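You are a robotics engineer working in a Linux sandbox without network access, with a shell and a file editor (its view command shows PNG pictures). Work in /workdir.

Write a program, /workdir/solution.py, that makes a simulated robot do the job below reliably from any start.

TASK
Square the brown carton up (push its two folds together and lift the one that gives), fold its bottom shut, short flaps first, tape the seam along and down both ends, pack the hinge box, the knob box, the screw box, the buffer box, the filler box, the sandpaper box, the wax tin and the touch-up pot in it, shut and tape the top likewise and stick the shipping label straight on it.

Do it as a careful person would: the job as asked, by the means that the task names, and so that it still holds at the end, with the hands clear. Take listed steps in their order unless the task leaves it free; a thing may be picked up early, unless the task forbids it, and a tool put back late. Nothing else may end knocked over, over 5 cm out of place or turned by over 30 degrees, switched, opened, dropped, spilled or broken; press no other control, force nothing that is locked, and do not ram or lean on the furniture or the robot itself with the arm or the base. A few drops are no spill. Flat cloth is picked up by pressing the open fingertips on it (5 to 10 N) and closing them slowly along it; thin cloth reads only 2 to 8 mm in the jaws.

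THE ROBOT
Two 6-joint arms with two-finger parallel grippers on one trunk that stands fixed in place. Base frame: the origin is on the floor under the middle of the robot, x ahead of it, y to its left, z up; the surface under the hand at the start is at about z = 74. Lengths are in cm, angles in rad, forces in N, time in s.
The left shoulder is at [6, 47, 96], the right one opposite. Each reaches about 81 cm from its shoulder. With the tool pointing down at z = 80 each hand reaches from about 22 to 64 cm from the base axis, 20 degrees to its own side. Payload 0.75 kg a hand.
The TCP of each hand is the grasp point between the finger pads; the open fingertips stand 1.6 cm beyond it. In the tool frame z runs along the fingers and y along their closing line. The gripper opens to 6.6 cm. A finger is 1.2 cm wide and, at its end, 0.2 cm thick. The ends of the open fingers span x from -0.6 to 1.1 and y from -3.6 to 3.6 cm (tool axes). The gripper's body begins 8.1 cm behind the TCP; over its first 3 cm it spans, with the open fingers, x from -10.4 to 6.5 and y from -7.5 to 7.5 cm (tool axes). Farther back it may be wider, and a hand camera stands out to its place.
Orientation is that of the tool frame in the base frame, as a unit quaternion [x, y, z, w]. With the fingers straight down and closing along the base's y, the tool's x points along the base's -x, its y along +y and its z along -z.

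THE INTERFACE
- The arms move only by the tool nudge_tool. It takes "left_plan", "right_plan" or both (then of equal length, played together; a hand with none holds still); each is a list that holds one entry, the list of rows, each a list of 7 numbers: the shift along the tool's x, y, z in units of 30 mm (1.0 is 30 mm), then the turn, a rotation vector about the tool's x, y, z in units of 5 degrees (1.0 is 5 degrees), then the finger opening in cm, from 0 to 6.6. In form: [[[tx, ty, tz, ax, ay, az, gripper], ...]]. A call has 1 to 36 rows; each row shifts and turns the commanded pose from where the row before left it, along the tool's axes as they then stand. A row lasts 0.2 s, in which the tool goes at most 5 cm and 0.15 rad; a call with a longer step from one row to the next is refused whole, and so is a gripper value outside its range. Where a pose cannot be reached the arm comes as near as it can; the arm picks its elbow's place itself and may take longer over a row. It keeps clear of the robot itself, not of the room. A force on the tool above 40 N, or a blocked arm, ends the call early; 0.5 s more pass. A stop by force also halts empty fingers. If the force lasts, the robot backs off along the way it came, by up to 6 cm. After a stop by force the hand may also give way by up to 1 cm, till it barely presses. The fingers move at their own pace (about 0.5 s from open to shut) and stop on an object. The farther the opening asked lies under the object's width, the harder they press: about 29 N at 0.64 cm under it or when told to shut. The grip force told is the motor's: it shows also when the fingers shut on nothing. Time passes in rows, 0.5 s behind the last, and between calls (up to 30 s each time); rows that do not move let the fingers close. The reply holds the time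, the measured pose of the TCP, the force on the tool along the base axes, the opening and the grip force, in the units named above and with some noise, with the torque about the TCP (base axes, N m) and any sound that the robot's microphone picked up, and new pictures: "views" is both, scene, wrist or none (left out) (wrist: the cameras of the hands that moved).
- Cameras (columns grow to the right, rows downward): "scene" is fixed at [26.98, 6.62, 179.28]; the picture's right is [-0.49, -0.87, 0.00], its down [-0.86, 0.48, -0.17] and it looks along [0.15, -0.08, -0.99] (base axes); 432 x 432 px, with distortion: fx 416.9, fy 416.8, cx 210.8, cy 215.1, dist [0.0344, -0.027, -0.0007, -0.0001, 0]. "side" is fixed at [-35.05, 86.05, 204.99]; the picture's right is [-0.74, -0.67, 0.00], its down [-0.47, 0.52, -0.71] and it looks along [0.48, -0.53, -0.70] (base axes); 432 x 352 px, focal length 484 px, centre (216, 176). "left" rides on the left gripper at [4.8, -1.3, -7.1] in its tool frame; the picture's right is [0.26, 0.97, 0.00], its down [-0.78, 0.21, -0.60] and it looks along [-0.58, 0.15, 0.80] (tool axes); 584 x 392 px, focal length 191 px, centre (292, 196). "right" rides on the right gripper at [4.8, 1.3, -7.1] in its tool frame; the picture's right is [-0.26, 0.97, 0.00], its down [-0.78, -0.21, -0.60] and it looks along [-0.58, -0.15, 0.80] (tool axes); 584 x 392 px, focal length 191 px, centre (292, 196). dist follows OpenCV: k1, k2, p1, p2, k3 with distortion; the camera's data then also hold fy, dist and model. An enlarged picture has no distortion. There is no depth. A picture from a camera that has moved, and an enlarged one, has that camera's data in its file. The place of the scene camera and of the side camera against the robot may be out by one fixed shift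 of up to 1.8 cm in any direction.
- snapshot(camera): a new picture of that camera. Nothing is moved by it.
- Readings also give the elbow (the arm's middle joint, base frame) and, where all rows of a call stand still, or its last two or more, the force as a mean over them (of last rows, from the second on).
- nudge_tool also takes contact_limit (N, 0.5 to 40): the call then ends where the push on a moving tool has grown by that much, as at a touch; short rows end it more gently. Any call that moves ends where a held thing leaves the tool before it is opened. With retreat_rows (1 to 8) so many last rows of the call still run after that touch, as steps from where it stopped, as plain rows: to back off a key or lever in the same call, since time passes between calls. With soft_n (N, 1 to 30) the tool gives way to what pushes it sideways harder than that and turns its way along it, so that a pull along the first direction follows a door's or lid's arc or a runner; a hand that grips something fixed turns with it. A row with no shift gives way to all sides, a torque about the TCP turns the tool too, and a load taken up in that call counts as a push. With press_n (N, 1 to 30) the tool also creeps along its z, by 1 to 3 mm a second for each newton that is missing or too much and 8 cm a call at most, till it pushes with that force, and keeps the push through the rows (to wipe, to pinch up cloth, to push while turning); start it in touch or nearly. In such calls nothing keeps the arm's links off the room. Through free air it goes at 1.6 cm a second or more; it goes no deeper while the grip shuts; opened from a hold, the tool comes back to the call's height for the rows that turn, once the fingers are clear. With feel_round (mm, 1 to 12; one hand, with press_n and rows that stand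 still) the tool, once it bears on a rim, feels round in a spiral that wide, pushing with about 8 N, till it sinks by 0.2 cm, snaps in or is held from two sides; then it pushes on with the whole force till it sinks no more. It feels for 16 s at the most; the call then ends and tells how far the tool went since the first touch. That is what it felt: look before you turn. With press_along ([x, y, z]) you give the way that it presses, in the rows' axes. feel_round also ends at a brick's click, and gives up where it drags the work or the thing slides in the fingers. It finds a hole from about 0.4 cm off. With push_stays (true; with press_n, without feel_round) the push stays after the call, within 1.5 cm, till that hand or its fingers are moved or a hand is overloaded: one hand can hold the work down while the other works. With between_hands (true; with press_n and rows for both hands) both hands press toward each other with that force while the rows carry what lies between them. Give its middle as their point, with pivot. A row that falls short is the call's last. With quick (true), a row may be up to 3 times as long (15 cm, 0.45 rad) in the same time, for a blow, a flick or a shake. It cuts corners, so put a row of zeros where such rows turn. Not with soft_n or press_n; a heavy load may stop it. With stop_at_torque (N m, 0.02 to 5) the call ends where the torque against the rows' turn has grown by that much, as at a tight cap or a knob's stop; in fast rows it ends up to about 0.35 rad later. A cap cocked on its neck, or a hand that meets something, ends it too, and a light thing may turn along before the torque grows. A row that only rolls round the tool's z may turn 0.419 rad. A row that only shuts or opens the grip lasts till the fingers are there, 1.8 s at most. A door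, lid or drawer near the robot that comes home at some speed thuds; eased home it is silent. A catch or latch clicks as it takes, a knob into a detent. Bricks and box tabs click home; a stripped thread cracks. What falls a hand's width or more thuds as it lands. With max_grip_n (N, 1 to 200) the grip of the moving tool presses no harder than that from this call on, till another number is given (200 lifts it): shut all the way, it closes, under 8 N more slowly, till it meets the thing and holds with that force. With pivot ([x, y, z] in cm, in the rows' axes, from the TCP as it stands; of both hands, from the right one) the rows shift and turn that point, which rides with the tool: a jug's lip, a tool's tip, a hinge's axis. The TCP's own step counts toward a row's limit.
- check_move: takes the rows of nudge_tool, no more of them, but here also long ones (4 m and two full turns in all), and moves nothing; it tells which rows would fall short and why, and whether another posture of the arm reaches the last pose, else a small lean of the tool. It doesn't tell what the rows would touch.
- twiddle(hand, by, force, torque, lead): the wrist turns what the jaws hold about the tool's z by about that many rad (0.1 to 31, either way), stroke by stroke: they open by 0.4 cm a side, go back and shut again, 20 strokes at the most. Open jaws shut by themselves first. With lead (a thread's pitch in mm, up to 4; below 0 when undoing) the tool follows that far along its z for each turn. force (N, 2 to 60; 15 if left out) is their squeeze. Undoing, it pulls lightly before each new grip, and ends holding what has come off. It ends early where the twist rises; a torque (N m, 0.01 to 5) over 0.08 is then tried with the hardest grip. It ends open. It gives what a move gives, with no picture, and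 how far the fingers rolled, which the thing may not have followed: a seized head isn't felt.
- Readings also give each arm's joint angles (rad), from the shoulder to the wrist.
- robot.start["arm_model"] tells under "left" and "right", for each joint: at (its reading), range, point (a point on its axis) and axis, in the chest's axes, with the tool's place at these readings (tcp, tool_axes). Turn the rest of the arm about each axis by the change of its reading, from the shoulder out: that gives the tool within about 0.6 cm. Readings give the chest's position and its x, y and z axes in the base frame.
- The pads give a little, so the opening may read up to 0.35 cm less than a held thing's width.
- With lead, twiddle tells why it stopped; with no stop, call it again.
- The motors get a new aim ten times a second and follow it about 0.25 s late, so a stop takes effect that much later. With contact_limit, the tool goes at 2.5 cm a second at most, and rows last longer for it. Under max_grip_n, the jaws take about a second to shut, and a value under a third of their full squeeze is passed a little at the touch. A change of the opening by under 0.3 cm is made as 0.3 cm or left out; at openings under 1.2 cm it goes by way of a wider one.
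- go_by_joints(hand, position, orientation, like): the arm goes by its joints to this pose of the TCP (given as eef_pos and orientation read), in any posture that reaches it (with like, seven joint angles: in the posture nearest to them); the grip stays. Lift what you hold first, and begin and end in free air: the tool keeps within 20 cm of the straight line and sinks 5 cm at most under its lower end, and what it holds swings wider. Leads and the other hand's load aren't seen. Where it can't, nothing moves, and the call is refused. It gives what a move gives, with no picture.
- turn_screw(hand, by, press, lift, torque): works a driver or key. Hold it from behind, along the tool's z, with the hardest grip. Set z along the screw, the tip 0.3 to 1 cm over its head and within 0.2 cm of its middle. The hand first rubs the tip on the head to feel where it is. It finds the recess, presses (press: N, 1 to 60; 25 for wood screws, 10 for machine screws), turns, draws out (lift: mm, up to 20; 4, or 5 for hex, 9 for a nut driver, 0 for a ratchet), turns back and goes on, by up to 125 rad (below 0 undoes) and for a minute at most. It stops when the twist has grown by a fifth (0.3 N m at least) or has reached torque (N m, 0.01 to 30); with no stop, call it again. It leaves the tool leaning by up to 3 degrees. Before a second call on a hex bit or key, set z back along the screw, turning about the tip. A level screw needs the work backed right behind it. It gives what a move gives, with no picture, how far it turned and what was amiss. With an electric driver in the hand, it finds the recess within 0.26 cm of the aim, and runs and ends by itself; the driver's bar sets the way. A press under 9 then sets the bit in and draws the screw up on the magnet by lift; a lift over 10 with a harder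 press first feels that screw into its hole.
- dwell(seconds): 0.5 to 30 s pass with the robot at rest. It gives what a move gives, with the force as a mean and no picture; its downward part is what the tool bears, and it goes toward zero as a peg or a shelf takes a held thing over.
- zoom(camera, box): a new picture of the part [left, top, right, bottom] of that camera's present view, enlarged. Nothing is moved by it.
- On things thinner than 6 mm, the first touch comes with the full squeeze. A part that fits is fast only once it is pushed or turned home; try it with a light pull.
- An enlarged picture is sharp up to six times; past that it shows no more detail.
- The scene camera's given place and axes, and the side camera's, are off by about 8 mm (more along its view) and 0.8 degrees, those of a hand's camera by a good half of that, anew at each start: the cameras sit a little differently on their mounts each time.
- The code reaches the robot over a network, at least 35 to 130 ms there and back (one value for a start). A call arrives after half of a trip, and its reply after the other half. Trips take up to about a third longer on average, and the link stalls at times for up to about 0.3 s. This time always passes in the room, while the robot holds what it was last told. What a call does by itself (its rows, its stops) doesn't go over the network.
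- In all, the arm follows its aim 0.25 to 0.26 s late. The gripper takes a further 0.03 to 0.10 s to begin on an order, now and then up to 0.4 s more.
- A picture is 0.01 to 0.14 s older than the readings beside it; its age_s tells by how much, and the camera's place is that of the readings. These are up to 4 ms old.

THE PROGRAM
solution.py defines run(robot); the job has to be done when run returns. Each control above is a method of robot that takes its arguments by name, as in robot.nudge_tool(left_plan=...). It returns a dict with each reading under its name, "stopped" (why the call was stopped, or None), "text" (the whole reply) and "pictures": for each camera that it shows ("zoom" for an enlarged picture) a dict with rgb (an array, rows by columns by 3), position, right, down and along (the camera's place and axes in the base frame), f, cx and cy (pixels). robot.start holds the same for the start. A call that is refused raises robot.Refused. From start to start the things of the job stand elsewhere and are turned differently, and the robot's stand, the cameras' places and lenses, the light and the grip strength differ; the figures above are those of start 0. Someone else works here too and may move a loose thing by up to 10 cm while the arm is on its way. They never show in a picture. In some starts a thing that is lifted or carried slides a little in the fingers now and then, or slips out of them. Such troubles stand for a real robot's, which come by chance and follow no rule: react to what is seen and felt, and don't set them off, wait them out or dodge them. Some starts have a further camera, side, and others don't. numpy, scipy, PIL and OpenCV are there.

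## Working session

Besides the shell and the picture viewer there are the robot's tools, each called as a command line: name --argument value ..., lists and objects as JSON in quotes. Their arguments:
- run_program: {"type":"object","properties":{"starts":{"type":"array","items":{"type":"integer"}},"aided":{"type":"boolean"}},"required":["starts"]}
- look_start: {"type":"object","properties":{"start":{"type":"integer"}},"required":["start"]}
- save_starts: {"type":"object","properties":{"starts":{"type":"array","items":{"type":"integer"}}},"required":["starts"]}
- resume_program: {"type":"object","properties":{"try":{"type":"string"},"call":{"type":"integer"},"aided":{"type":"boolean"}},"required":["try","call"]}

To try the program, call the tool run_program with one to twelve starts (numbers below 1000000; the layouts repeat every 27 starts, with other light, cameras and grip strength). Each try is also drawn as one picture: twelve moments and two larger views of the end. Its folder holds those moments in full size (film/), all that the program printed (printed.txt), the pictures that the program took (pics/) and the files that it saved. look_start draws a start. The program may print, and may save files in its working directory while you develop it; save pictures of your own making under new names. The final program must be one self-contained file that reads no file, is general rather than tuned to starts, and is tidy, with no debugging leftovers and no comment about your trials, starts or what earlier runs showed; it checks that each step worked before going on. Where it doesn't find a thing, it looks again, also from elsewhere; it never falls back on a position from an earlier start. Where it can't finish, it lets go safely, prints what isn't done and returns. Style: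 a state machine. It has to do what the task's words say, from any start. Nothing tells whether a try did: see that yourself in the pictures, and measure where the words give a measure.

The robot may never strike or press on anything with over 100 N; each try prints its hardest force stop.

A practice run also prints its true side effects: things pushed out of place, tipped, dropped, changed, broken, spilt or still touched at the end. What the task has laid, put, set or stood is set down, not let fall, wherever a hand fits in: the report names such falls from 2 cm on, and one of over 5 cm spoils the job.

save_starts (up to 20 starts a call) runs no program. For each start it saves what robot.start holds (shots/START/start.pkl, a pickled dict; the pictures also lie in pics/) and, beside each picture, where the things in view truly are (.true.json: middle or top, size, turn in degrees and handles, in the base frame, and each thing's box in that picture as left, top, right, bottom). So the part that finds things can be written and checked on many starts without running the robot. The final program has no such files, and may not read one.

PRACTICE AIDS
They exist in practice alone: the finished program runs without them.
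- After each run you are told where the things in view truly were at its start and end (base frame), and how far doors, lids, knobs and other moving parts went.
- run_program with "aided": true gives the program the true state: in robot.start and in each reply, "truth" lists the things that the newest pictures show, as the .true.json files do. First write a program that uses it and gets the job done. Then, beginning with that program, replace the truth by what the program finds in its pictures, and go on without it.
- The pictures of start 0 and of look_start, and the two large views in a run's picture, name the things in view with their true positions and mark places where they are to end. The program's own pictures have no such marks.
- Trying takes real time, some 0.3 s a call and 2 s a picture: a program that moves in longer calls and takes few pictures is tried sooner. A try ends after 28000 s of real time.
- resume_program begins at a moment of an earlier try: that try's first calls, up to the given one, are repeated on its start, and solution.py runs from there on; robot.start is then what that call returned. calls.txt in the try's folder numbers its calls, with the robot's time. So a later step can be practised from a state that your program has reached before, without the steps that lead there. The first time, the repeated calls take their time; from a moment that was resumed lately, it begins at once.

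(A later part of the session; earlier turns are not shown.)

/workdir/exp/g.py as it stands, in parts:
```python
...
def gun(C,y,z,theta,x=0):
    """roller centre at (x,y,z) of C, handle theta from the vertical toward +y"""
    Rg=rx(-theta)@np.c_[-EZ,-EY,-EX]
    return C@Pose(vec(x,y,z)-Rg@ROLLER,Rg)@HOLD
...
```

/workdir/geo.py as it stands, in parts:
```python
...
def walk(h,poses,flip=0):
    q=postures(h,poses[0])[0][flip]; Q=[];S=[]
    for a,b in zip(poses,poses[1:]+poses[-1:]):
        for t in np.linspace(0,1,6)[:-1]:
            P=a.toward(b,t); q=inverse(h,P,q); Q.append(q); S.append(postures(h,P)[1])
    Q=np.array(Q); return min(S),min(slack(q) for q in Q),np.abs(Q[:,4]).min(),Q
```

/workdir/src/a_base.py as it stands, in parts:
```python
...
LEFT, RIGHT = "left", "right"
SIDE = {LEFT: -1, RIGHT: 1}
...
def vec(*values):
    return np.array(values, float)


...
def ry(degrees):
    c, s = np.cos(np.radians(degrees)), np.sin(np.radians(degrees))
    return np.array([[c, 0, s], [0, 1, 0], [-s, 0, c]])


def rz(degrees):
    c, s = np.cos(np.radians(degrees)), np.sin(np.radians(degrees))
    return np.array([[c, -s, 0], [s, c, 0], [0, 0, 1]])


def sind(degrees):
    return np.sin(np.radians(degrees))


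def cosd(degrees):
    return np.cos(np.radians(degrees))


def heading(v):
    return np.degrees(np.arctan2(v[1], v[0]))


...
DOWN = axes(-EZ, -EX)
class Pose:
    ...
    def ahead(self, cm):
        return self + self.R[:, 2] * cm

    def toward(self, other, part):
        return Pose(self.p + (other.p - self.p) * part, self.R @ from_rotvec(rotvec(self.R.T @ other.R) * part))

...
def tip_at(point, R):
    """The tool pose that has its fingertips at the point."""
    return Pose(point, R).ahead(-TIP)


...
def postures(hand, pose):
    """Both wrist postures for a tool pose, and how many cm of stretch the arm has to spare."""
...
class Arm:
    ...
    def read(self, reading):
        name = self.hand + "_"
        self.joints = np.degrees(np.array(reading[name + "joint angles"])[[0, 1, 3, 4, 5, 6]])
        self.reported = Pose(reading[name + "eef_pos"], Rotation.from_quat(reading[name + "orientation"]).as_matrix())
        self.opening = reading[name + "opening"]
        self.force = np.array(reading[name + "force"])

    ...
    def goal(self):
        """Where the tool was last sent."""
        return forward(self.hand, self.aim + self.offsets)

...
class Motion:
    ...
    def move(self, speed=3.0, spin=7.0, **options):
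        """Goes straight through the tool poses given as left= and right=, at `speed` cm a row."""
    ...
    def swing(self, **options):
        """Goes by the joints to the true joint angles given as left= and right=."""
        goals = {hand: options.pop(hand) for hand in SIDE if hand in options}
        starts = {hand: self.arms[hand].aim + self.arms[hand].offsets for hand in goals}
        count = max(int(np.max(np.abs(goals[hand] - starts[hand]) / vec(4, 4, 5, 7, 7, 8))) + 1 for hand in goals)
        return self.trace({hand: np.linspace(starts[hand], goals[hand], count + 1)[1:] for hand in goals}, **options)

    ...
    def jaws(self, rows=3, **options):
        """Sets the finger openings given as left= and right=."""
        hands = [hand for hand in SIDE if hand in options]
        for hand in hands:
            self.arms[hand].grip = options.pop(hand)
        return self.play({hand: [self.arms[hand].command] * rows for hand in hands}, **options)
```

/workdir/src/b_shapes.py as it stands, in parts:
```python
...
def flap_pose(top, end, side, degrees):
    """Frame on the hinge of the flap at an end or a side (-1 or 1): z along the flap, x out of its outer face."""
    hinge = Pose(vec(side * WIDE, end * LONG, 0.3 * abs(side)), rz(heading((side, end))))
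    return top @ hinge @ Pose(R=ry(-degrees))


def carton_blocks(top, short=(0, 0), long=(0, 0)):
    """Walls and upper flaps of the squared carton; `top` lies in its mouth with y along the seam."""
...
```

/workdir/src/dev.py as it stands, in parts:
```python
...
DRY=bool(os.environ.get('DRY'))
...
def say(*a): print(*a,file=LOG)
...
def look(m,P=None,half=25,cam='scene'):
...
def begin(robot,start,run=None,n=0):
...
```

```bash
cd /workdir; for e in e1 e3 e6 e10 e11 e16 e17 e18 e19; do echo "=== $e"; cat exp/$e.py; done; cat dry.py res.py mk.sh geo.py
```

```text
=== e1
def run(robot):
    m,L,R=begin(robot,2)
    K=on_table(41,-3.5,0); c=K@vec(0,-6,8)
    RL=K.R@rx(-28)@DOWN; RR=K.R@rx(15)@DOWN
    L.grip=R.grip=0
    A=K@vec(2,12,.3); B=K@vec(0,-12,.3); C=K@vec(0,-29,.4)
    m.move(left=tip_at(A+vec(0,1.2,12),RL),right=tip_at(C+vec(0,-1.5,12),RR),speed=4)
    m.move(left=tip_at(A+vec(0,1.2,3),RL),right=tip_at(C+vec(0,-1.5,3),RR))
    m.settle(LEFT,RIGHT)
    m.move(left=tip_at(A+vec(0,1.2,0),RL),right=tip_at(C+vec(0,-1.5,0),RR),speed=1)
    look(m,c,32)
    m.move(left=tip_at(A+vec(0,0,0),RL),right=tip_at(C+vec(0,.6,0),RR),speed=.5)
    look(m,c,32)
    def arc(a,r=16.4): return tip_at(B+K.R@vec(0,-r*cosd(a),r*sind(a)),K.R@rx(15+a*.45)@DOWN)
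    for a0,a1 in((0,15),(15,45),(45,70)):
        m.move(right=[arc(a) for a in np.arange(a0+3,a1+1,3)],speed=1.5)
        look(m,c,32)
=== e3
def run(robot):
    m,L,R=begin(robot,2,'016_start2',41)
    K=on_table(40.9,-10.2,-1); c=K@vec(0,0,8)
    B=K@vec(0,-12,.3)
    RL=K.R@rx(-40)@DOWN
    P=K@vec(2,12.3,0)
    def fork(a,r=17.,back=0):
        C=B+K.R@vec(0,-r*cosd(a),r*sind(a)); Rr=K.R@rx(np.interp(a,[45,90,150],[55,30,10]))@DOWN
        return Pose(C,Rr).ahead(-back+np.interp(a,[45,90,150],[.3,.6,-.3]))
    R.grip=3
    m.move(left=[tip_at(P+vec(0,3,3),RL),tip_at(P+vec(0,1,2),RL),tip_at(P+vec(0,1,-.3),RL)],right=[R.goal+vec(0,-12,0),fork(45,back=8),fork(45,back=3)])
    m.move(left=tip_at(P+vec(0,0,-.3),RL),right=fork(45),speed=1)
    look(m,c,32)
    m.move(right=[fork(a) for a in np.arange(45,91,5)],speed=1.5)
    look(m,c,32)
    m.move(left=[L.goal+vec(0,4,6),L.goal+vec(-5,20,20)])
    look(m,c,32)
    m.move(right=[fork(a) for a in np.arange(90,151,5)],speed=1.5)
    look(m,c,32)
    m.move(right=[fork(a) for a in np.arange(150,89,-5)]+[fork(90,back=4)],speed=1.5)
    look(m,c,32)
    series(m,['left wall'],[2,10])
=== e6
def run(robot):
    m,L,R=begin(robot,2,'025_start2',56)
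    C=Pose((41,-11.8,82.5),rz(-1)); c=C.p+vec(0,0,6)
    def hands(C,gap,shear=0):
        return {h:C@tip_at((0,-s*(12.2+gap)-.5,2.2+s*shear),axes((0,s,0),-EZ)) for h,s in SIDE.items()}
    def through(*ws): return {h:[w[h] for w in ws] for h in SIDE}
    for h in SIDE: say(postures(h,hands(C,2)[h]))
    L.grip=R.grip=6.4
    m.move(**through(hands(C+vec(0,0,10),5),hands(C,3)))
    m.settle(LEFT,RIGHT)
    m.move(**hands(C,-1.2),speed=.7)
    look(m,c,32)
    C1=Pose((40,-10,92),C.R)
    m.move(**hands(C1,-1.2),speed=1.5)
    look(m,c,32)
    m.move(**through(*[hands(Pose(C1.p,C.R@ry(a)),-1.2) for a in range(5,91,5)]),speed=1.5)
    look(m,c,32)
    C2=Pose((40,-10,87.5),C.R@ry(90))
    m.move(**hands(C2,-1.2),speed=.7)
    look(m,c,32)
    m.move(**hands(C2,4),speed=.7)
    look(m,c,32)
=== e10
def run(robot):
    m,L,R=begin(robot,2,'026_start2',69)
    C=Pose((39.4,-9.6,92.5),rz(-2.5)); c=C.p
    def endtool(h,t): return rx(SIDE[h]*t)@DOWN
    def shortpt(h,a,x=0,off=0,r=4):
        s=SIDE[h]
        return vec(x,-s*12.15,0)+r*vec(0,s*sind(a),cosd(a))+(.2+off)*vec(0,-s*cosd(a),sind(a))
    def short(h,a,x=1,off=0,r=4.5): return C@tip_at(shortpt(h,a,x,off,r),ry(-8)@endtool(h,np.interp(a,[0,90,150,170],[50,35,10,6])))
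    def both(angs,**k): return {h:[short(h,a,**k) for a in angs] for h in SIDE}
    L.grip=0; R.grip=0
    m.move(left=[L.goal+vec(0,3,8),short(LEFT,0,off=3)],right=[R.goal+vec(0,-3,8),short(RIGHT,0,off=3)])
    m.settle(LEFT,RIGHT)
    for top in (160,):
        m.move(**both(range(0,top+1,10)),speed=1.5,free=False)
        look(m,c,25)
        series(m,['left bottom flap','right bottom flap'],[5,10,10])
        m.move(**both(range(top,49,-10)),speed=1.5)
        look(m,c,25)
    series(m,['left bottom flap','right bottom flap'],[5])
=== e11
def run(robot):
    m,L,R=begin(robot,2,'035_start2',81)
    C=Pose((39.45,-9.35,92.5),rz(-2.5)); c=C.p
    E={LEFT:-1,RIGHT:1}
    def long(h,b,off=0,r=6.8,y=0.5,up=0):
        s=SIDE[h]; e=E[h]; lean=np.interp(b,[0,60],[20,0])
        F=flap_pose(C,0,e,b)
        return tip_at(F@vec(.8+off,0,r)+C.R@vec(0,-s*y,up),C.R@ry(e*lean)@axes((0,s*sind(42+b*.1),-cosd(42+b*.1)),(0,-s,0)))
    def both(*ks): return {h:[long(h,**k) for k in ks] for h in SIDE}
    m.world=carton_blocks(C,(90,90))
    m.move(left=L.goal+vec(0,3,9),right=R.goal+vec(0,-3,9))
    m.move(**both(dict(b=0,off=2,up=7,y=4),dict(b=0,off=2)))
    look(m,c,25)
    m.world=lambda t:carton_blocks(C,(90,90),(90*t,90*t))
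    m.move(**both(*[dict(b=b) for b in range(0,91,10)]),speed=1.2,free=False)
    look(m,c,25)
    series(m,['front bottom flap','back bottom flap'],[10,10])
    m.world=lambda t:carton_blocks(C,(90,90),(min(90,120-60*t),)*2)
    m.move(**both(*[dict(b=b) for b in range(90,39,-10)]+[dict(b=40,up=5,y=6)]),speed=2)
    look(m,c,25)
=== e16
def run(robot):
    m,L,R=begin(robot,2,'037_start2',91)
    C=Pose((38.85,-9.9,92.6),rz(-10)); W=Pose((36,-10,92.6),rz(45)); c=W.p
    def hands(C,gap,t=35): return {h:C@tip_at((0,-s*(12.2+gap),-3.5),endtool(h,t)) for h,s in SIDE.items()}
    def through(*ws): return {h:[w[h] for w in ws] for h in SIDE}
    L.grip=R.grip=6.4
    m.world=carton_blocks(C,(90,90),(49,49))
    m.move(**through({h:a.goal+vec(0,-SIDE[h]*9,1) for h,a in m.arms.items()},hands(C+vec(0,0,6),5),hands(C,2.5)))
    m.world=None
    m.move(**hands(C,-.3),speed=.7,free=False)
    for t0 in np.arange(0,1,.2):
        look(m,c,25)
        m.move(**through(*[hands(C.toward(W,t0+t),-.3) for t in (.05,.1,.15,.2)]),speed=1.2,free=False)
    m.move(**hands(W,3),speed=.8)
    look(m,c,30); C=carton(m,W)
    G=Pose((44.9,-46.1,76.9),rz(10)); R.grip=5; L.grip=6.6
    m.world=carton_blocks(C,(90,90),(49,49))
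    g=G@Pose((-4.1,-1.7,-.55),DOWN@rz(180))
    def hold(z,y=7): return C@tip_at((0,y,z),endtool(LEFT,35))
    m.move(left=[L.goal+vec(0,0,14),hold(9)],right=R.goal+vec(0,0,14))
    m.swing(right=postures(RIGHT,g+vec(0,0,16))[0][0])
    m.move(right=g+vec(0,0,5)); m.settle(RIGHT)
    m.world=carton_blocks(C,(90,90),(90,90))
    m.move(right=g,left=hold(-1.2),speed=1,free=False)
    m.jaws(right=0,rows=5); R.held=HOLD.inv()@GUN
    m.move(right=g+vec(-4,-1,12),speed=1,free=False)
    m.move(right=g+vec(-4,-1,24),speed=1.5,free=False)
    look(m,R.goal.p-vec(0,0,4),22); gunfit(m)
    m.swing(right=postures(RIGHT,gun(C,-21,-2,-25))[0][0],free=False); m.settle(RIGHT)
    look(m,R.goal.p-vec(0,0,4),22); gunfit(m)
    look(m,R.goal.p-vec(0,0,4),22,'side'); look(m,cam='right')
=== e17
def run(robot):
    m,L,R=begin(robot,2,'025_start2',56)
    W=Pose((36,-10,92.6),rz(45)); c=W.p
    S=Pose((41-5.05,-15.6,90.7-8.65),rz(-1)@ry(-90))
    pinch=Pose((8.65,1,7.4),endtool(LEFT,35))
    bent=flap_pose(Pose(),0,1,-12)@flap_pose(Pose(),0,1,0).inv()@pinch; pinch=Pose(pinch.p,bent.R)
    mid=Pose((0,0,-5.05))
    m.world=carton_blocks(S)
    L.grip=4
    m.move(right=[R.goal+vec(0,-10,5),Pose((35,-42,100),DOWN)])
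    m.swing(left=postures(LEFT,(S@pinch).ahead(-8)+vec(0,0,6))[0][0])
    m.move(left=S@pinch+vec(-4,2,0.3)); m.settle(LEFT)
    m.move(left=S@pinch,speed=1.5)
    m.jaws(left=0,rows=4); m.world=None
    look(m,c,28)
    A=S@mid+vec(0,0,10); B=W@mid+vec(0,0,5)
    def at(M): return M@mid.inv()@bent
    m.move(left=at(A),speed=1.5,free=False)
    look(m,c,28)
    m.move(left=[at(A.toward(B,t)) for t in np.linspace(.1,1,10)],speed=2,spin=5,free=False)
    look(m,c,28)
    m.move(left=W@bent,speed=1,free=False)
    look(m,c,28)
    m.move(left=W@pinch,speed=1,free=False); m.jaws(left=3)
    m.move(left=L.goal.ahead(-6))
    look(m,c,28); carton(m,W)
=== e18
def run(robot):
    m,L,R=begin(robot,2,'044_start2',72)
    C=Pose((33.15,-8.3,92.6),rz(44)); c=C.p
    shortflaps(m,C)
    look(m,c,25); C=carton(m,C)
    longflaps(m,C)
    look(m,c,25); C=carton(m,C)
    G=Pose((44.9,-46.1,76.9),rz(10)); R.grip=5; L.grip=6.6
    m.world=carton_blocks(C,(90,90),(49,49))
    g=G@Pose((-4.1,-1.7,-.55),DOWN@rz(180))
    def hold(z,y=8): return C@tip_at((0,y,z),endtool(LEFT,35))
    m.move(left=hold(9))
    m.swing(right=postures(RIGHT,g+vec(0,0,16))[0][0])
    m.move(right=g+vec(0,0,5))
    m.world=carton_blocks(C,(90,90),(90,90))
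    m.move(right=g,left=hold(-1.2),speed=1,free=False)
    m.jaws(right=0,rows=5)
    m.move(right=[g+vec(-4,-1,12),g+vec(-4,-1,24)],speed=1.2,free=False); R.held=HOLD.inv()@GUN
    m.swing(right=postures(RIGHT,gun(C,-18,-3,-25))[0][0],free=False); m.settle(RIGHT)
    look(m,c+C.R@vec(0,-12,3),22); C=carton(m,C); say(C.inv()@truegun(m)@ROLLER)
=== e19
def run(robot):
    m,L,R=begin(robot,2)
    P=vec(40,-20,74.6); way=1
    m.move(left=L.goal+vec(0,15,5))
    for name,g,Rr,d in(('open vertical',6.4,DOWN,EY),('open tilt25 about y',6.4,endtool(RIGHT,25),EX),('open tilt55 about y',6.4,endtool(RIGHT,55),EX),
                     ('open tilt55 about y along',6.4,endtool(RIGHT,55),EY),('shut vertical',0,DOWN,EX),('shut tilt40 about x',0,rx(40)@DOWN,EX),('shut tilt20 about x',0,rx(20)@DOWN,EX)):
        R.grip=g; way=-way; say(name)
        m.move(right=tip_at(P+vec(0,0,4),Rr),speed=4)
        m.move(right=tip_at(P+vec(0,0,-.6),Rr),speed=1,free=False); look(m)
        m.move(right=tip_at(P+vec(0,0,-.6)+d*4*way,Rr),speed=.7,free=False); look(m)
        m.move(right=R.goal+vec(0,0,4))
import os,sys,runpy,pickle
os.environ['DRY']='1'
class R:
    start=pickle.load(open('/workdir/shots/%s/start.pkl'%(sys.argv[2] if len(sys.argv)>2 else 2),'rb'))
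    class Refused(Exception): pass
    def __getattr__(s,n): return lambda **k: dict(s.start)
os.makedirs('/tmp/dry',exist_ok=True); os.chdir('/tmp/dry')
try: runpy.run_path('/workdir/solution.py')['run'](R())
finally:
    L=open('log.txt').read().split('\n')
    if len(sys.argv)>1 and sys.argv[1]=='v': print('\n'.join(L))
    else: print('\n'.join(l+' -> '+L[i+1] for i,l in enumerate(L) if 'WARN' in l) or 'dry ok',len(L))
from tools import *
r=max(glob.glob('runs/*'),key=os.path.getmtime) if len(sys.argv)<5 else 'runs/'+sys.argv[4]
os.path.exists('v/a.png') and os.remove('v/a.png'); print(r); print(open(r+'/log.txt').read().replace(' bottom flap',' b').replace(' top flap',' t').replace('brown carton','C').replace('red tape ',''))
ps=[p for p in pics(r,sys.argv[3] if len(sys.argv)>3 else '*') if '/000_' not in p]
if ps: show(ps,int(sys.argv[1]) if len(sys.argv)>1 else 4,float(sys.argv[2]) if len(sys.argv)>2 else 1)
#!/bin/bash
cat src/[a-c]_*.py src/dev.py "$@" > solution.py; python3 -m py_compile solution.py
import os; os.makedirs('/tmp/dry',exist_ok=True); _d=os.getcwd(); os.chdir('/tmp/dry')
for f in('src/a_base.py','src/b_shapes.py','src/dev.py','exp/g.py'): exec(open('/workdir/'+f).read())
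os.chdir(_d)
def walk(h,poses,flip=0):
    q=postures(h,poses[0])[0][flip]; Q=[];S=[]
    for a,b in zip(poses,poses[1:]+poses[-1:]):
        for t in np.linspace(0,1,6)[:-1]:
            P=a.toward(b,t); q=inverse(h,P,q); Q.append(q); S.append(postures(h,P)[1])
    Q=np.array(Q); return min(S),min(slack(q) for q in Q),np.abs(Q[:,4]).min(),Q
```

View /workdir/start0/pics/000_side.png

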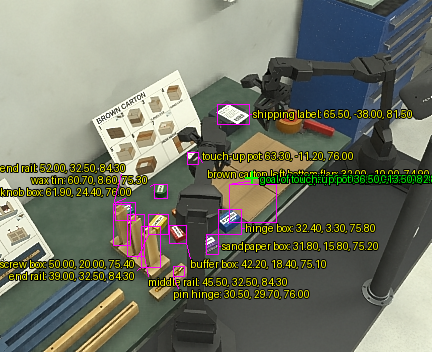

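```bash
cd /workdir; cat runs/044_start2/log.txt | cut -c1-260; echo; cat runs/047_start2/log.txt | cut -c1-260 | head -20; python3 - <<'E'
import json
t=json.load(open('shots/2/pics/000_scene.true.json')) if __import__('os').path.exists('shots/2/pics/000_scene.true.json') else None
import glob; print(glob.glob('shots/2/*'), glob.glob('shots/2/*/*'))
for x in (t if isinstance(t,list) else t.get('things',t)): print(x)
E
```

```text
57 131.9  r tip [34.9 -42. 98.2] err [-0.1 -0.1 -0.2] F [6 0 0] g 3.01
58 137.0  l tip [23.4 -10.8 97.9] err [-0.1 -0.1 0.1] F [0 8 1] g 4.00
59 138.2  l tip [25.9 -13.4 90.8] err [0.1 0. 0.1] F [0 8 3] g 4.00
60 139.6  l tip [29.9 -15.4 90.4] err [0.1 0. -0. ] F [-2 8 2] g 4.00
61 141.2  l tip [30. -15.7 90.8] err [0.1 -0.3 0.3] F [0 0 4] g 0.38 left_mean force: [-0.51, 3.74, 3.69] right_mean force: [3.79, 0.01, -0.62]
    back bottom flap -4 | back wall 103 | left bottom flap -0 | right bottom flap -0 | right wall 77 brown carton [41.0, -10.0, 74.2] yaw -91.0 tilt 0
63 143.6  l tip [30.1 -15.4 101.2] err [0.1 0. -0.7] F [0 0 -6] g 0.27
    back bottom flap 1 | back wall 103 | left bottom flap -0 | right bottom flap -0 | right wall 77 brown carton [36.7, -9.7, 82.7] yaw -91.0 tilt 14
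65 148.4  l tip [43. -2.8 103.2] err [0.1 0.2 -0.4] F [8 -10 2] g 0.29
    back bottom flap -7 | back wall 102 | left bottom flap -0 | right bottom flap -0 | right wall 78 brown carton [26.1, -11.6, 93.4] yaw -45.0 tilt 92
67 150.2  l tip [43. -2.8 98.7] err [0.1 0.1 0.1] F [1 -1 2] g 0.29
    back bottom flap -6 | back wall 100 | left bottom flap -0 | right bottom flap -0 | right wall 80 brown carton [26.4, -12.5, 89.4] yaw -44.0 tilt 95
69 151.4  l tip [42.1 -3.7 98.7] err [0.2 0.3 -0. ] F [-5 8 -2] g 0.29
70 153.7  l tip [42.1 -3.6 98.7] err [0.3 0.4 0. ] F [-2 2 -1] g 2.99 left_mean force: [-1.86, 2.8, -1.61] right_mean force: [2.29, -0.14, -0.62]
71 154.7  l tip [40.2 -0.8 103.6] err [0. -0. 0.1] F [6 -8 1] g 2.99
    back bottom flap -1 | back wall 98 | front bottom flap 1 | left bottom flap -0 | right bottom flap -0 brown carton [26.1, -13.5, 87.6] yaw -46.0 tilt 90
   carton [32.29 -7.53 92.6 ] 44.0

73 161.5  l tip [22.2 2.7 103.9] err [-0.2 -0.1 -0.2] F [1 -7 0] g 6.39 r tip [43.7 -19.3 104.4] err [-0.2 0.2 0.3] F [-10 -3 -2] g 6.41
74 162.8  l tip [22.1 2.7 97. ] err [-0.3 -0.1 -0.1] F [0 -1 3] g 6.39 r tip [43.7 -19.2 97.2] err [-0.2 0.2 0.1] F [2 1 3] g 6.41
75 164.3  l tip [24.7 0.4 97. ] err [-0.2 0.1 -0.1] F [-4 8 1] g 6.39 r tip [41.6 -16.9 97.3] err [0.2 0. 0.2] F [9 1 -1] g 6.41
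    back bottom flap -1 | front bottom flap 1 | left bottom flap 5 | left wall 80 | right bottom flap 5 | right wall 80 brown carton [27.3, -13.5, 87.6] yaw -36.0 tilt 90
77 167.8  l tip [27.6 -2.5 93.6] err [-0.2 0.2 -0.1] F [-4 8 0] g 6.37 r tip [39.4 -13.8 94.9] err [0.8 -0. 1.2] F [4 -3 13] g 6.44
    back bottom flap -3 | front bottom flap -3 | left bottom flap 3 | left wall 39 | right bottom flap 5 | right wall 39 brown carton [29.5, -11.6, 87.6] yaw 1.0 tilt 90
79 172.2  l tip [28.4 -2.3 93.8] err [0. 0. 0.] F [-1 6 -1] g 0.00 r tip [39.1 -13.4 94.7] err [0. 0. 0.] F [3 3 1] g 0.00 stopped in row 14 (right hand): the held thing left the tool; the commanded pose is now the measured one
['shots/2/start.pkl', 'shots/2/pics'] ['shots/2/pics/000_scene.png', 'shots/2/pics/000_left.json', 'shots/2/pics/000_left.png', 'shots/2/pics/000_side.true.json', 'shots/2/pics/000_scene.json', 'shots/2/pics/000_scene.true.json', 'shots/2/pics/000_right.true.json', 'shots/2/pics/000_right.png', 'shots/2/pics/000_left.true.json', 'shots/2/pics/000_side.json', 'shots/2/pics/000_right.json', 'shots/2/pics/000_side.png']
{'name': 'brown carton', 'centre': [41.0, -3.5, 74.2], 'size': [24.0, 10.1, 0.4], 'yaw': -90.0, 'tilt': 0, 'foot_top_z': [74.0, 74.3]}
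{'name': 'hinge box', 'centre': [37.1, 13.9, 75.8], 'size': [7.0, 4.8, 3.6], 'yaw': -92.0, 'tilt': 0, 'foot_top_z': [74.0, 77.6], 'box': [99, 216, 133, 248]}
{'name': 'brown carton inside', 'top': [36.5, -3.5, 82.8], 'size': [22.8, 15.8], 'yaw': -90.0}
{'name': 'knob box', 'centre': [27.5, 25.7, 76.0], 'size': [5.0, 4.8, 4.0], 'yaw': 158.0, 'tilt': 0, 'foot_top_z': [74.0, 78.0], 'box': [43, 208, 71, 235]}
{'name': 'screw box', 'centre': [65.2, 21.4, 75.4], 'size': [5.8, 4.0, 2.8], 'yaw': -83.0, 'tilt': 0, 'foot_top_z': [74.0, 76.8], 'box': [195, 185, 220, 205]}
{'name': 'buffer box', 'centre': [35.7, 29.5, 75.1], 'size': [5.5, 3.8, 2.2], 'yaw': -169.0, 'tilt': 0, 'foot_top_z': [74.0, 76.2], 'box': [73, 201, 101, 220]}
{'name': 'filler box', 'centre': [52.3, 16.1, 75.1], 'size': [7.0, 3.4, 2.2], 'yaw': -78.0, 'tilt': 0, 'foot_top_z': [74.0, 76.2], 'box': [158, 205, 187, 225]}
{'name': 'sandpaper box', 'centre': [47.8, 30.5, 75.2], 'size': [7.0, 4.8, 2.5], 'yaw': -45.0, 'tilt': 0, 'foot_top_z': [74.0, 76.5], 'box': [115, 189, 148, 207]}
{'name': 'wax tin', 'centre': [61.5, -5.5, 75.3], 'size': [5.0, 5.0, 2.6], 'yaw': -15.0, 'tilt': 0, 'foot_top_z': [74.0, 76.6], 'box': [246, 230, 269, 251]}
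{'name': 'touch-up pot', 'centre': [36.5, 22.1, 76.0], 'size': [4.4, 4.4, 4.0], 'yaw': -11.0, 'tilt': 0, 'foot_top_z': [74.0, 78.0], 'box': [90, 206, 110, 229]}
{'name': 'shipping label', 'centre': [65.5, -28.0, 81.5], 'size': [7.6, 11.4, 0.0], 'yaw': -90.0, 'tilt': 0, 'foot_top_z': [81.4, 81.6], 'box': [316, 238, 397, 276]}
{'name': 'brown carton back bottom flap', 'centre': [31.6, -20.5, 75.2], 'handles': [[28.1, -24.4, 75.2]], 'moves': 'turns', 'axis': [0.0, -1.0, 0.0], 'pivot': [35.9, -20.5, 75.2], 'now': 0.0, 'shut_open': [90.0, 0.0], 'box': [110, 285, 227, 392]}
{'name': 'brown carton front bottom flap', 'centre': [31.6, -3.5, 74.2], 'handles': [[28.1, 0.4, 74.2]], 'moves': 'turns', 'axis': [0.0, 1.0, 0.0], 'pivot': [35.9, -3.5, 74.2], 'now': 0.0, 'shut_open': [90.0, 0.0], 'box': [80, 261, 153, 327]}
{'name': 'end rail', 'centre': [39.0, 42.5, 84.3], 'size': [4.0, 1.9, 19.0], 'yaw': -90.0, 'tilt': 0, 'foot_top_z': [74.8, 93.8], 'box': [70, 121, 89, 189]}
{'name': 'brown carton left bottom flap', 'centre': [32.0, 0.0, 74.9], 'handles': [[28.5, -2.7, 75.0]], 'moves': 'turns', 'axis': [0.0, -1.0, 0.03], 'pivot': [36.3, 0.0, 74.9], 'now': 0.0, 'shut_open': [90.0, 0.0], 'box': [83, 248, 156, 299]}
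{'name': 'brown carton back wall', 'centre': [41.0, -20.5, 75.2], 'moves': 'turns', 'axis': [-1.0, 0.0, 0.0], 'pivot': [41.0, -32.5, 75.0], 'now': 178.0, 'shut_open': [90.0, 0.0], 'box': [155, 268, 285, 368]}
```

```bash
cd /workdir; cat >> exp/g.py <<'E'
def backframe(m,guess):
    if DRY: return guess,0
    t=m.robot.truth; c=t['brown carton']; R=rz(c['yaw']+90); R=R if R[:,0]@guess.R[:,0]>0 else R@rz(180)
    w=max([(t[k]['n'],f(t[k]['now'])) for k,f in(('brown carton right wall',float),('brown carton left wall',float),('brown carton back wall',lambda v:180-v)) if k in t])[1]
    C=Pose(np.r_[(c['centre']+R@vec(17.3*sind(w)-8.65,-17.3*cosd(w),0))[:2],guess.p[2]],R)
    say('   backframe',C.p,heading(R[:,0]),'wall',w); return C,90-w
def endframe(C,h,shear=0):
    """on the hinge of this hand's short flap: y inward, x toward the housing side"""
    s=SIDE[h]
    return C@Pose((8.65,-s*12.15,0),rz(-shear))@Pose((-8.65,0,0),rz(0 if s>0 else 180))
def pusher(E,w,z,x=2.5,lean=10,gap=6.4):
    return E@tip_at((x,w-gap/2,z),ry(-lean)@DOWN)
ARC=[(6*sind(a)-.3*cosd(a),6*cosd(a)+.2*sind(a)) for a in range(0,61,10)]+[(5.3,2),(5.3,1),(5.2,0),(4.8,-1),(4.2,-2),(3.6,-2.5)]
E
cat > exp/e20.py <<'E'
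def run(robot):
    m,L,R=begin(robot,2,'044_start2',69)
    C=Pose((34.2,-8.6,92.6),rz(44)); c=C.p
    look(m,c,24); C,sh=backframe(m,C)
    E=endframe(C,RIGHT,sh); E0=endframe(C,RIGHT)
    R.grip=6.4; m.world=carton_blocks(C)
    m.move(right=[pusher(E,-3,14)+vec(0,0,2),pusher(E,-2.5,6)])
    m.world=[b for b in carton_blocks(C) if 'flap short' not in b.name]
    P=[pusher(E.toward(E0,min(1,k/6)),w,z) for k,(w,z) in enumerate(ARC)]
    for part in (P[:4],P[4:7],P[7:10],P[10:]):
        m.move(right=part,speed=1,free=False); look(m,c,20)
    m.jaws(right=0,rows=5); look(m,c,20)
    C,sh=backframe(m,C)
    m.jaws(left=3); E=endframe(C,LEFT)
    m.move(left=L.goal.ahead(-6)); L.grip=6.4
    m.swing(left=postures(LEFT,pusher(E,-3,14))[0][0]); m.move(left=pusher(E,-2.5,6))
    look(m,c,20)
    P=[pusher(E,w,z) for w,z in ARC]
    for part in (P[:4],P[4:10],P[10:]):
        m.move(left=part,speed=1,free=False); look(m,c,20)
    m.jaws(left=0,rows=5); look(m,c,20)
E
./mk.sh exp/g.py exp/e20.py; python3 dry.py v
```

```text
70 r tip [ 48.4 -19.7  98.6] q [ 32  22  71   2  77 -12]
71 r tip [ 44.8 -15.9  97.9] q [38 20 75  1 75 -6]
72 r tip [ 43.2 -14.3  95.8] q [41 21 79  1 71 -3]
73 r tip [ 43.  -14.2  92.6] q [41 22 83  1 65 -3]
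74 r tip [ 44.2 -15.3  90.1] q [39 24 85  1 61 -5]
75 r tip [ 44.2 -15.3  90.1] q [39 24 85  1 61 -5]
76 l tip [41.9 -4.  98.7] q [53 29 68  7 47  9]
77 l tip [ 40.2  -0.9 103.5] q [53 20 72  7 51  9]
78 l tip [ 19.7   2.9 106.6] q [ 69  18  62   9  96 -66]
79 l tip [20.   2.5 98.6] q [ 68  19  77   9  81 -69]
80 l tip [23.6 -1.3 97.9] q [ 66  29  61   9  87 -70]
81 l tip [25.4 -3.  92.6] q [ 65  36  60  10  81 -72]
82 l tip [24.2 -1.9 90.1] q [ 66  33  69  10  74 -73]
83 l tip [24.2 -1.9 90.1] q [ 66  33  69  10  74 -73]
```

resume_program --try "044_start2" --call 69 --aided true

```text
start 2: the program ran to its end; ended at 186 s after 25 calls; force stops 0; side effects: kit carton right is still touched; kit carton left is still touched; kit carton left bottom is still touched; kit carton right bottom is still touched; picture: runs/048_start2/film.png
truly, at the start (base frame, cm): brown carton middle [41.0, -3.5, 74.2], turned -90.0 degrees; hinge box middle [37.1, 13.9, 75.8], turned -92.0 degrees; brown carton inside top [36.5, -3.5, 82.8], turned -90.0 degrees; knob box middle [27.5, 25.7, 76.0], turned 158.0 degrees; screw box middle [65.2, 21.4, 75.4], turned -83.0 degrees; buffer box middle [35.7, 29.5, 75.1], turned -169.0 degrees; filler box middle [52.3, 16.1, 75.1], turned -78.0 degrees; sandpaper box middle [47.8, 30.5, 75.2], turned -45.0 degrees; wax tin middle [61.5, -5.5, 75.3], turned -15.0 degrees; touch-up pot middle [36.5, 22.1, 76.0], turned -11.0 degrees; shipping label middle [65.5, -28.0, 81.5], turned -90.0 degrees; brown carton back bottom flap middle [31.6, -20.5, 75.2], turned to 0.0 degrees (shut 90.0, open 0.0); brown carton front bottom flap middle [31.6, -3.5, 74.2], turned to 0.0 degrees (shut 90.0, open 0.0); end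 rail middle [39.0, 42.5, 84.3], turned -90.0 degrees; brown carton left bottom flap middle [32.0, 0.0, 74.9], turned to 0.0 degrees (shut 90.0, open 0.0); brown carton back wall middle [41.0, -20.5, 75.2], turned to 178.0 degrees (shut 90.0, open 0.0)
truly, at the end (base frame, cm): brown carton middle [27.5, -15.5, 87.6], turned -40.0 degrees; hinge box middle [37.1, 13.9, 75.8], turned -92.0 degrees; knob box middle [27.5, 25.7, 76.0], turned 158.0 degrees; screw box middle [65.2, 21.4, 75.4], turned -83.0 degrees; buffer box middle [35.7, 29.5, 75.1], turned -169.0 degrees; filler box middle [52.3, 16.1, 75.1], turned -78.0 degrees; sandpaper box middle [47.8, 30.5, 75.2], turned -45.0 degrees; wax tin middle [61.5, -5.5, 75.3], turned -15.0 degrees; touch-up pot middle [36.5, 22.1, 76.0], turned -11.0 degrees; shipping label middle [65.5, -28.0, 81.5], turned -90.0 degrees; brown carton right bottom flap middle [42.2, -16.6, 88.0], turned to 172.0 degrees (shut 90.0, open 0.0); brown carton left bottom flap middle [26.6, -3.5, 89.7], turned to 127.6 degrees (shut 90.0, open 0.0); brown carton right wall middle [42.6, -17.0, 87.6], turned to 87.8 degrees (shut 90.0, open 0.0); brown carton left wall middle [24.1, -1.2, 87.6], turned to 87.8 degrees (shut 90.0, open 0.0); brown carton front bottom flap middle [27.4, -15.6, 97.0], turned to -1.5 degrees (shut 90.0, open 0.0); brown carton right top flap middle [42.6, -17.0, 78.6], turned to -0.0 degrees (shut 90.0, open 0.0)
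truly, parts that move: brown carton back bottom flap turns from 90 (shut) to 0 (open) degrees: 0 at the start, -8.8 to 0.6 on the way, -1 at the end; brown carton front bottom flap turns from 90 (shut) to 0 (open) degrees: 0 at the start, -2.5 to 0.8 on the way, -1.5 at the end; brown carton left bottom flap turns from 90 (shut) to 0 (open) degrees: 0 at the start, 0 to 127.6 on the way, 127.6 at the end; brown carton back wall turns from 90 (shut) to 0 (open) degrees: 178 at the start, 87.8 to 178 on the way, 93.7 at the end; brown carton right wall turns from 90 (shut) to 0 (open) degrees: 77.5 at the start, 76.7 to 92.2 on the way, 87.8 at the end; brown carton back top flap turns from 90 (shut) to 0 (open) degrees: 0 at the start, 0 to 0 on the way, 0 at the end; brown carton right bottom flap turns from 90 (shut) to 0 (open) degrees: -0 at the start, -0 to 172 on the way, 172 at the end; brown carton right top flap turns from 90 (shut) to 0 (open) degrees: -0 at the start, -0 to -0 on the way, -0 at the end
```

```bash
cd /workdir; python3 res.py 4 0.7
```

```text
runs/048_start2
    back b -6 | back wall 97 | front b 1 | left b -0 | right b -0 C [25.9, -13.5, 88.5] yaw -46.0 tilt 93
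   backframe [33.53 -9.15 92.6 ] 44.0 wall 82.8
71 154.8  r tip [46.5 -19.9 98.6] err [-0.1 0.2 0. ] F [3 2 2] g 6.41
72 156.7  r tip [44.4 -16.8 98.4] err [0.6 -0.6 0.5] F [3 -3 3] g 6.32
    back b -6 | back wall 97 | left b -0 | right b 22 | right wall 83 C [25.8, -13.6, 88.5] yaw -46.0 tilt 92
74 158.1  r tip [42.8 -14.8 96.6] err [0.3 0. 0.8] F [3 -1 6] g 6.34
    back b -6 | back wall 96 | front b 1 | right b 49 | right wall 84 C [25.8, -13.8, 88.4] yaw -46.0 tilt 92
76 160.0  r tip [42.2 -14.3 93.7] err [-0.2 0.4 1.1] F [-2 -1 9] g 6.43
    back b -9 | back wall 94 | front b 1 | right b 75 | right wall 86 C [26.5, -14.3, 87.7] yaw -45.0 tilt 90
78 161.8  r tip [43.1 -15.2 91. ] err [-0.4 0.6 0.9] F [-2 1 6] g 6.44
    back b -7 | back wall 88 | front b 1 | right b 101 | right wall 92 C [28.6, -16.3, 87.8] yaw -42.0 tilt 91
80 164.5  r tip [44. -16.1 90.9] err [0.5 -0.3 0.8] F [5 0 13] g 1.42 left_mean force: [-2.58, 5.53, -0.1] right_mean force: [4.22, -0.61, 11.74]
    back b -6 | back wall 93 | right b 131 | right t -0 | right wall 87 C [27.7, -15.2, 87.6] yaw -42.0 tilt 90
   backframe [34.14 -9.4  92.6 ] 48.00000000000001 wall 87.0
82 167.0  l tip [42.1 -3.8 98.6] err [0.3 0.2 -0.1] F [-2 3 -2] g 3.04 left_mean force: [-2.19, 3.36, -1.72] right_mean force: [4.95, -0.31, 12.41]
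83 168.1  l tip [39.9 -0.8 103.6] err [-0.3 0.1 0. ] F [5 -8 3] g 3.04
84 172.3  l tip [18.7 1. 106.6] err [-0.1 0. 0. ] F [-4 10 -5] g 6.44
85 173.6  l tip [19.1 0.7 98.7] err [-0.1 0. 0.1] F [2 -2 2] g 6.44
    back b -1 | left b -0 | left wall 86 | right b 165 | right wall 86 C [27.3, -14.9, 87.6] yaw -42.0 tilt 90
87 176.2  l tip [22.3 -2.8 97.8] err [-0.7 -0. -0.1] F [-8 14 -3] g 6.32
    front b 0 | left b 29 | left wall 86 | right b 166 | right wall 86 C [27.3, -15.0, 87.7] yaw -41.0 tilt 90
89 179.2  l tip [25. -4.9 93.6] err [0.1 -0.4 1. ] F [4 -8 10] g 6.44
    front b -2 | left b 78 | left wall 87 | right b 170 | right wall 87 C [27.4, -14.9, 87.6] yaw -42.0 tilt 90
91 181.0  l tip [24.4 -3.8 91.4] err [0.6 -0.3 1.2] F [8 -13 6] g 6.55
    front b -2 | left b 97 | left wall 88 | right b 172 | right wall 88 C [27.2, -14.6, 87.6] yaw -42.0 tilt 90
93 185.6  l tip [22.9 -3.7 91.3] err [-0.9 -0.3 1.1] F [-5 1 5] g 1.30 left_mean force: [-2.77, -1.23, 5.62] right_mean force: [4.15, -2.64, 8.11]
    front b -2 | left b 128 | left wall 88 | right b 172 | right wall 88 C [27.5, -15.5, 87.6] yaw -40.0 tilt 90
```

View /workdir/v/a.png

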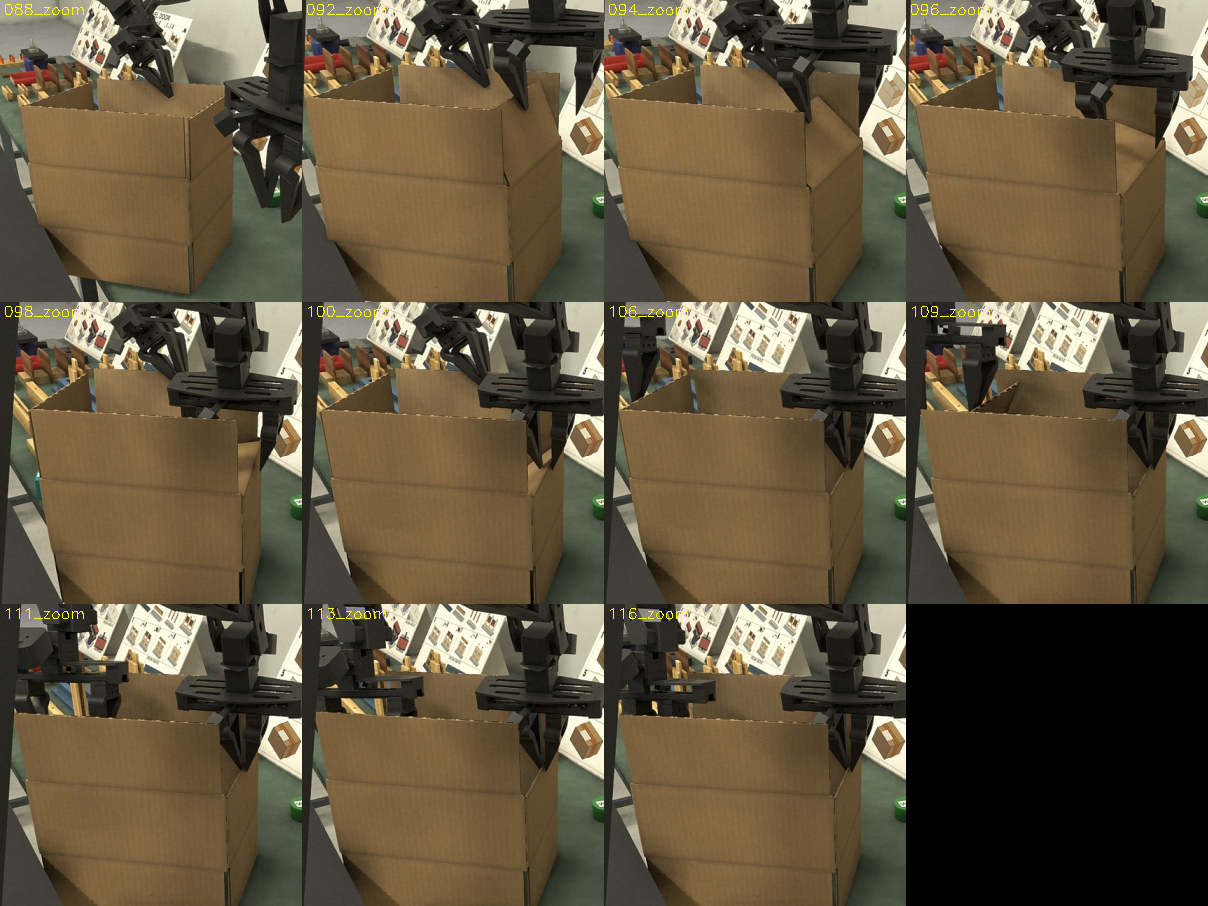

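```bash
cd /workdir; cat >> exp/g.py <<'E'
def longpusher(C,h,b,off=0,r=6.3,up=0,t=45):
    e=-SIDE[h]
    return tip_at(flap_pose(C,0,e,b)@vec(.5+off,0,r)+vec(0,0,up),C.R@rz(0 if e<0 else 180)@ry(-t)@DOWN)
E
cat > /tmp/w.py <<'E'
exec(open('/workdir/geo.py').read())
def best(h,poses):
    r=[]
    for f in(0,1):
        sp,sl,s5,Q=walk(h,poses,f); r.append((min(sl,s5-9,sp*8,166-Q[:,2].max()),sp,sl,s5,f))
    return max(r)
def ops(C):
    T=C+vec(0,0,-8)
    o={}
    for nm,K in(('b',C),('t',T)):
        o['tape'+nm]=best(RIGHT,[gun(K,-17,-3,-25),gun(K,-13,1.2,-25),gun(K,0,1.2,0),gun(K,13,1.2,35),gun(K,13.4,-4,50),gun(K,13.4,-4,25)])
        for h in SIDE:
            E=endframe(K,h); o['s'+h[0]+nm]=best(h,[pusher(E,-3,10,lean=15)]+[pusher(E,w,z,lean=15) for w,z in ARC[::3]])
            o['l'+h[0]+nm]=best(h,[longpusher(K,h,0,2,up=4)]+[longpusher(K,h,b) for b in(0,45,90)])
    return o
for yaw in(45,60,75,90):
  for x,y in((36,-8),(36,-3),(36,2),(36,7),(40,-3)):
    o=ops(Pose((x,y,92.6),rz(yaw))); print(yaw,x,y,' '.join('%s %.0f'%(k,v[0]) for k,v in o.items()))
E
python3 /tmp/w.py
```

```text
45 36 -8 tapeb 1 slb 29 llb -33 srb 35 lrb 5 tapet 16 slt 31 llt -17 srt 34 lrt -0
45 36 -3 tapeb -33 slb 43 llb -17 srb 23 lrb 9 tapet -19 slt 39 llt 3 srt 34 lrt 2
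45 36 2 tapeb -71 slb 44 llb 3 srb 3 lrb 13 tapet -59 slt 43 llt 22 srt 26 lrt 5
45 36 7 tapeb -110 slb 44 llb 17 srb -17 lrb 18 tapet -98 slt 40 llt 28 srt 4 lrt 10
45 40 -3 tapeb -31 slb 38 llb -37 srb 0 lrb 8 tapet -18 slt 35 llt -19 srt 25 lrt -1
60 36 -8 tapeb -0 slb 27 llb 15 srb 11 lrb 5 tapet 21 slt 30 llt 19 srt 31 lrt -0
60 36 -3 tapeb -17 slb 44 llb 29 srb -17 lrb 4 tapet 13 slt 38 llt 26 srt 16 lrt -4
60 36 2 tapeb -17 slb 49 llb 36 srb -28 lrb 7 tapet -3 slt 39 llt 32 srt -17 lrt -6
60 36 7 tapeb -38 slb 49 llb 34 srb -52 lrb 11 tapet -25 slt 35 llt 37 srt -29 lrt -1
60 40 -3 tapeb -33 slb 37 llb 10 srb -29 lrb 8 tapet -17 slt 35 llt 20 srt -17 lrt -1
75 36 -8 tapeb -54 slb 21 llb 34 srb -17 lrb 19 tapet -35 slt 27 llt 28 srt 4 lrt 14
75 36 -3 tapeb -66 slb 41 llb 41 srb -38 lrb 17 tapet -48 slt 36 llt 34 srt -17 lrt 11
75 36 2 tapeb -81 slb 48 llb 47 srb -61 lrb 16 tapet -64 slt 36 llt 39 srt -39 lrt 8
75 36 7 tapeb -99 slb 45 llb 49 srb -86 lrb 17 tapet -82 slt 32 llt 42 srt -65 lrt 8
75 40 -3 tapeb -95 slb 34 llb 35 srb -62 lrb 21 tapet -77 slt 33 llt 29 srt -39 lrt 14
90 36 -8 tapeb -106 slb 1 llb 31 srb -45 lrb 35 tapet -89 slt 22 llt 23 srt -22 lrt 29
90 36 -3 tapeb -122 slb 30 llb 31 srb -68 lrb 32 tapet -106 slt 32 llt 24 srt -45 lrt 26
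90 36 2 tapeb -140 slb 46 llb 32 srb -92 lrb 31 tapet -124 slt 35 llt 25 srt -71 lrt 24
90 36 7 tapeb -160 slb 44 llb 34 srb -118 lrb 31 tapet -145 slt 31 llt 28 srt -98 lrt 23
90 40 -3 tapeb -150 slb 25 llb 35 srb -90 lrb 36 tapet -134 slt 29 llt 28 srt -69 lrt 30
```

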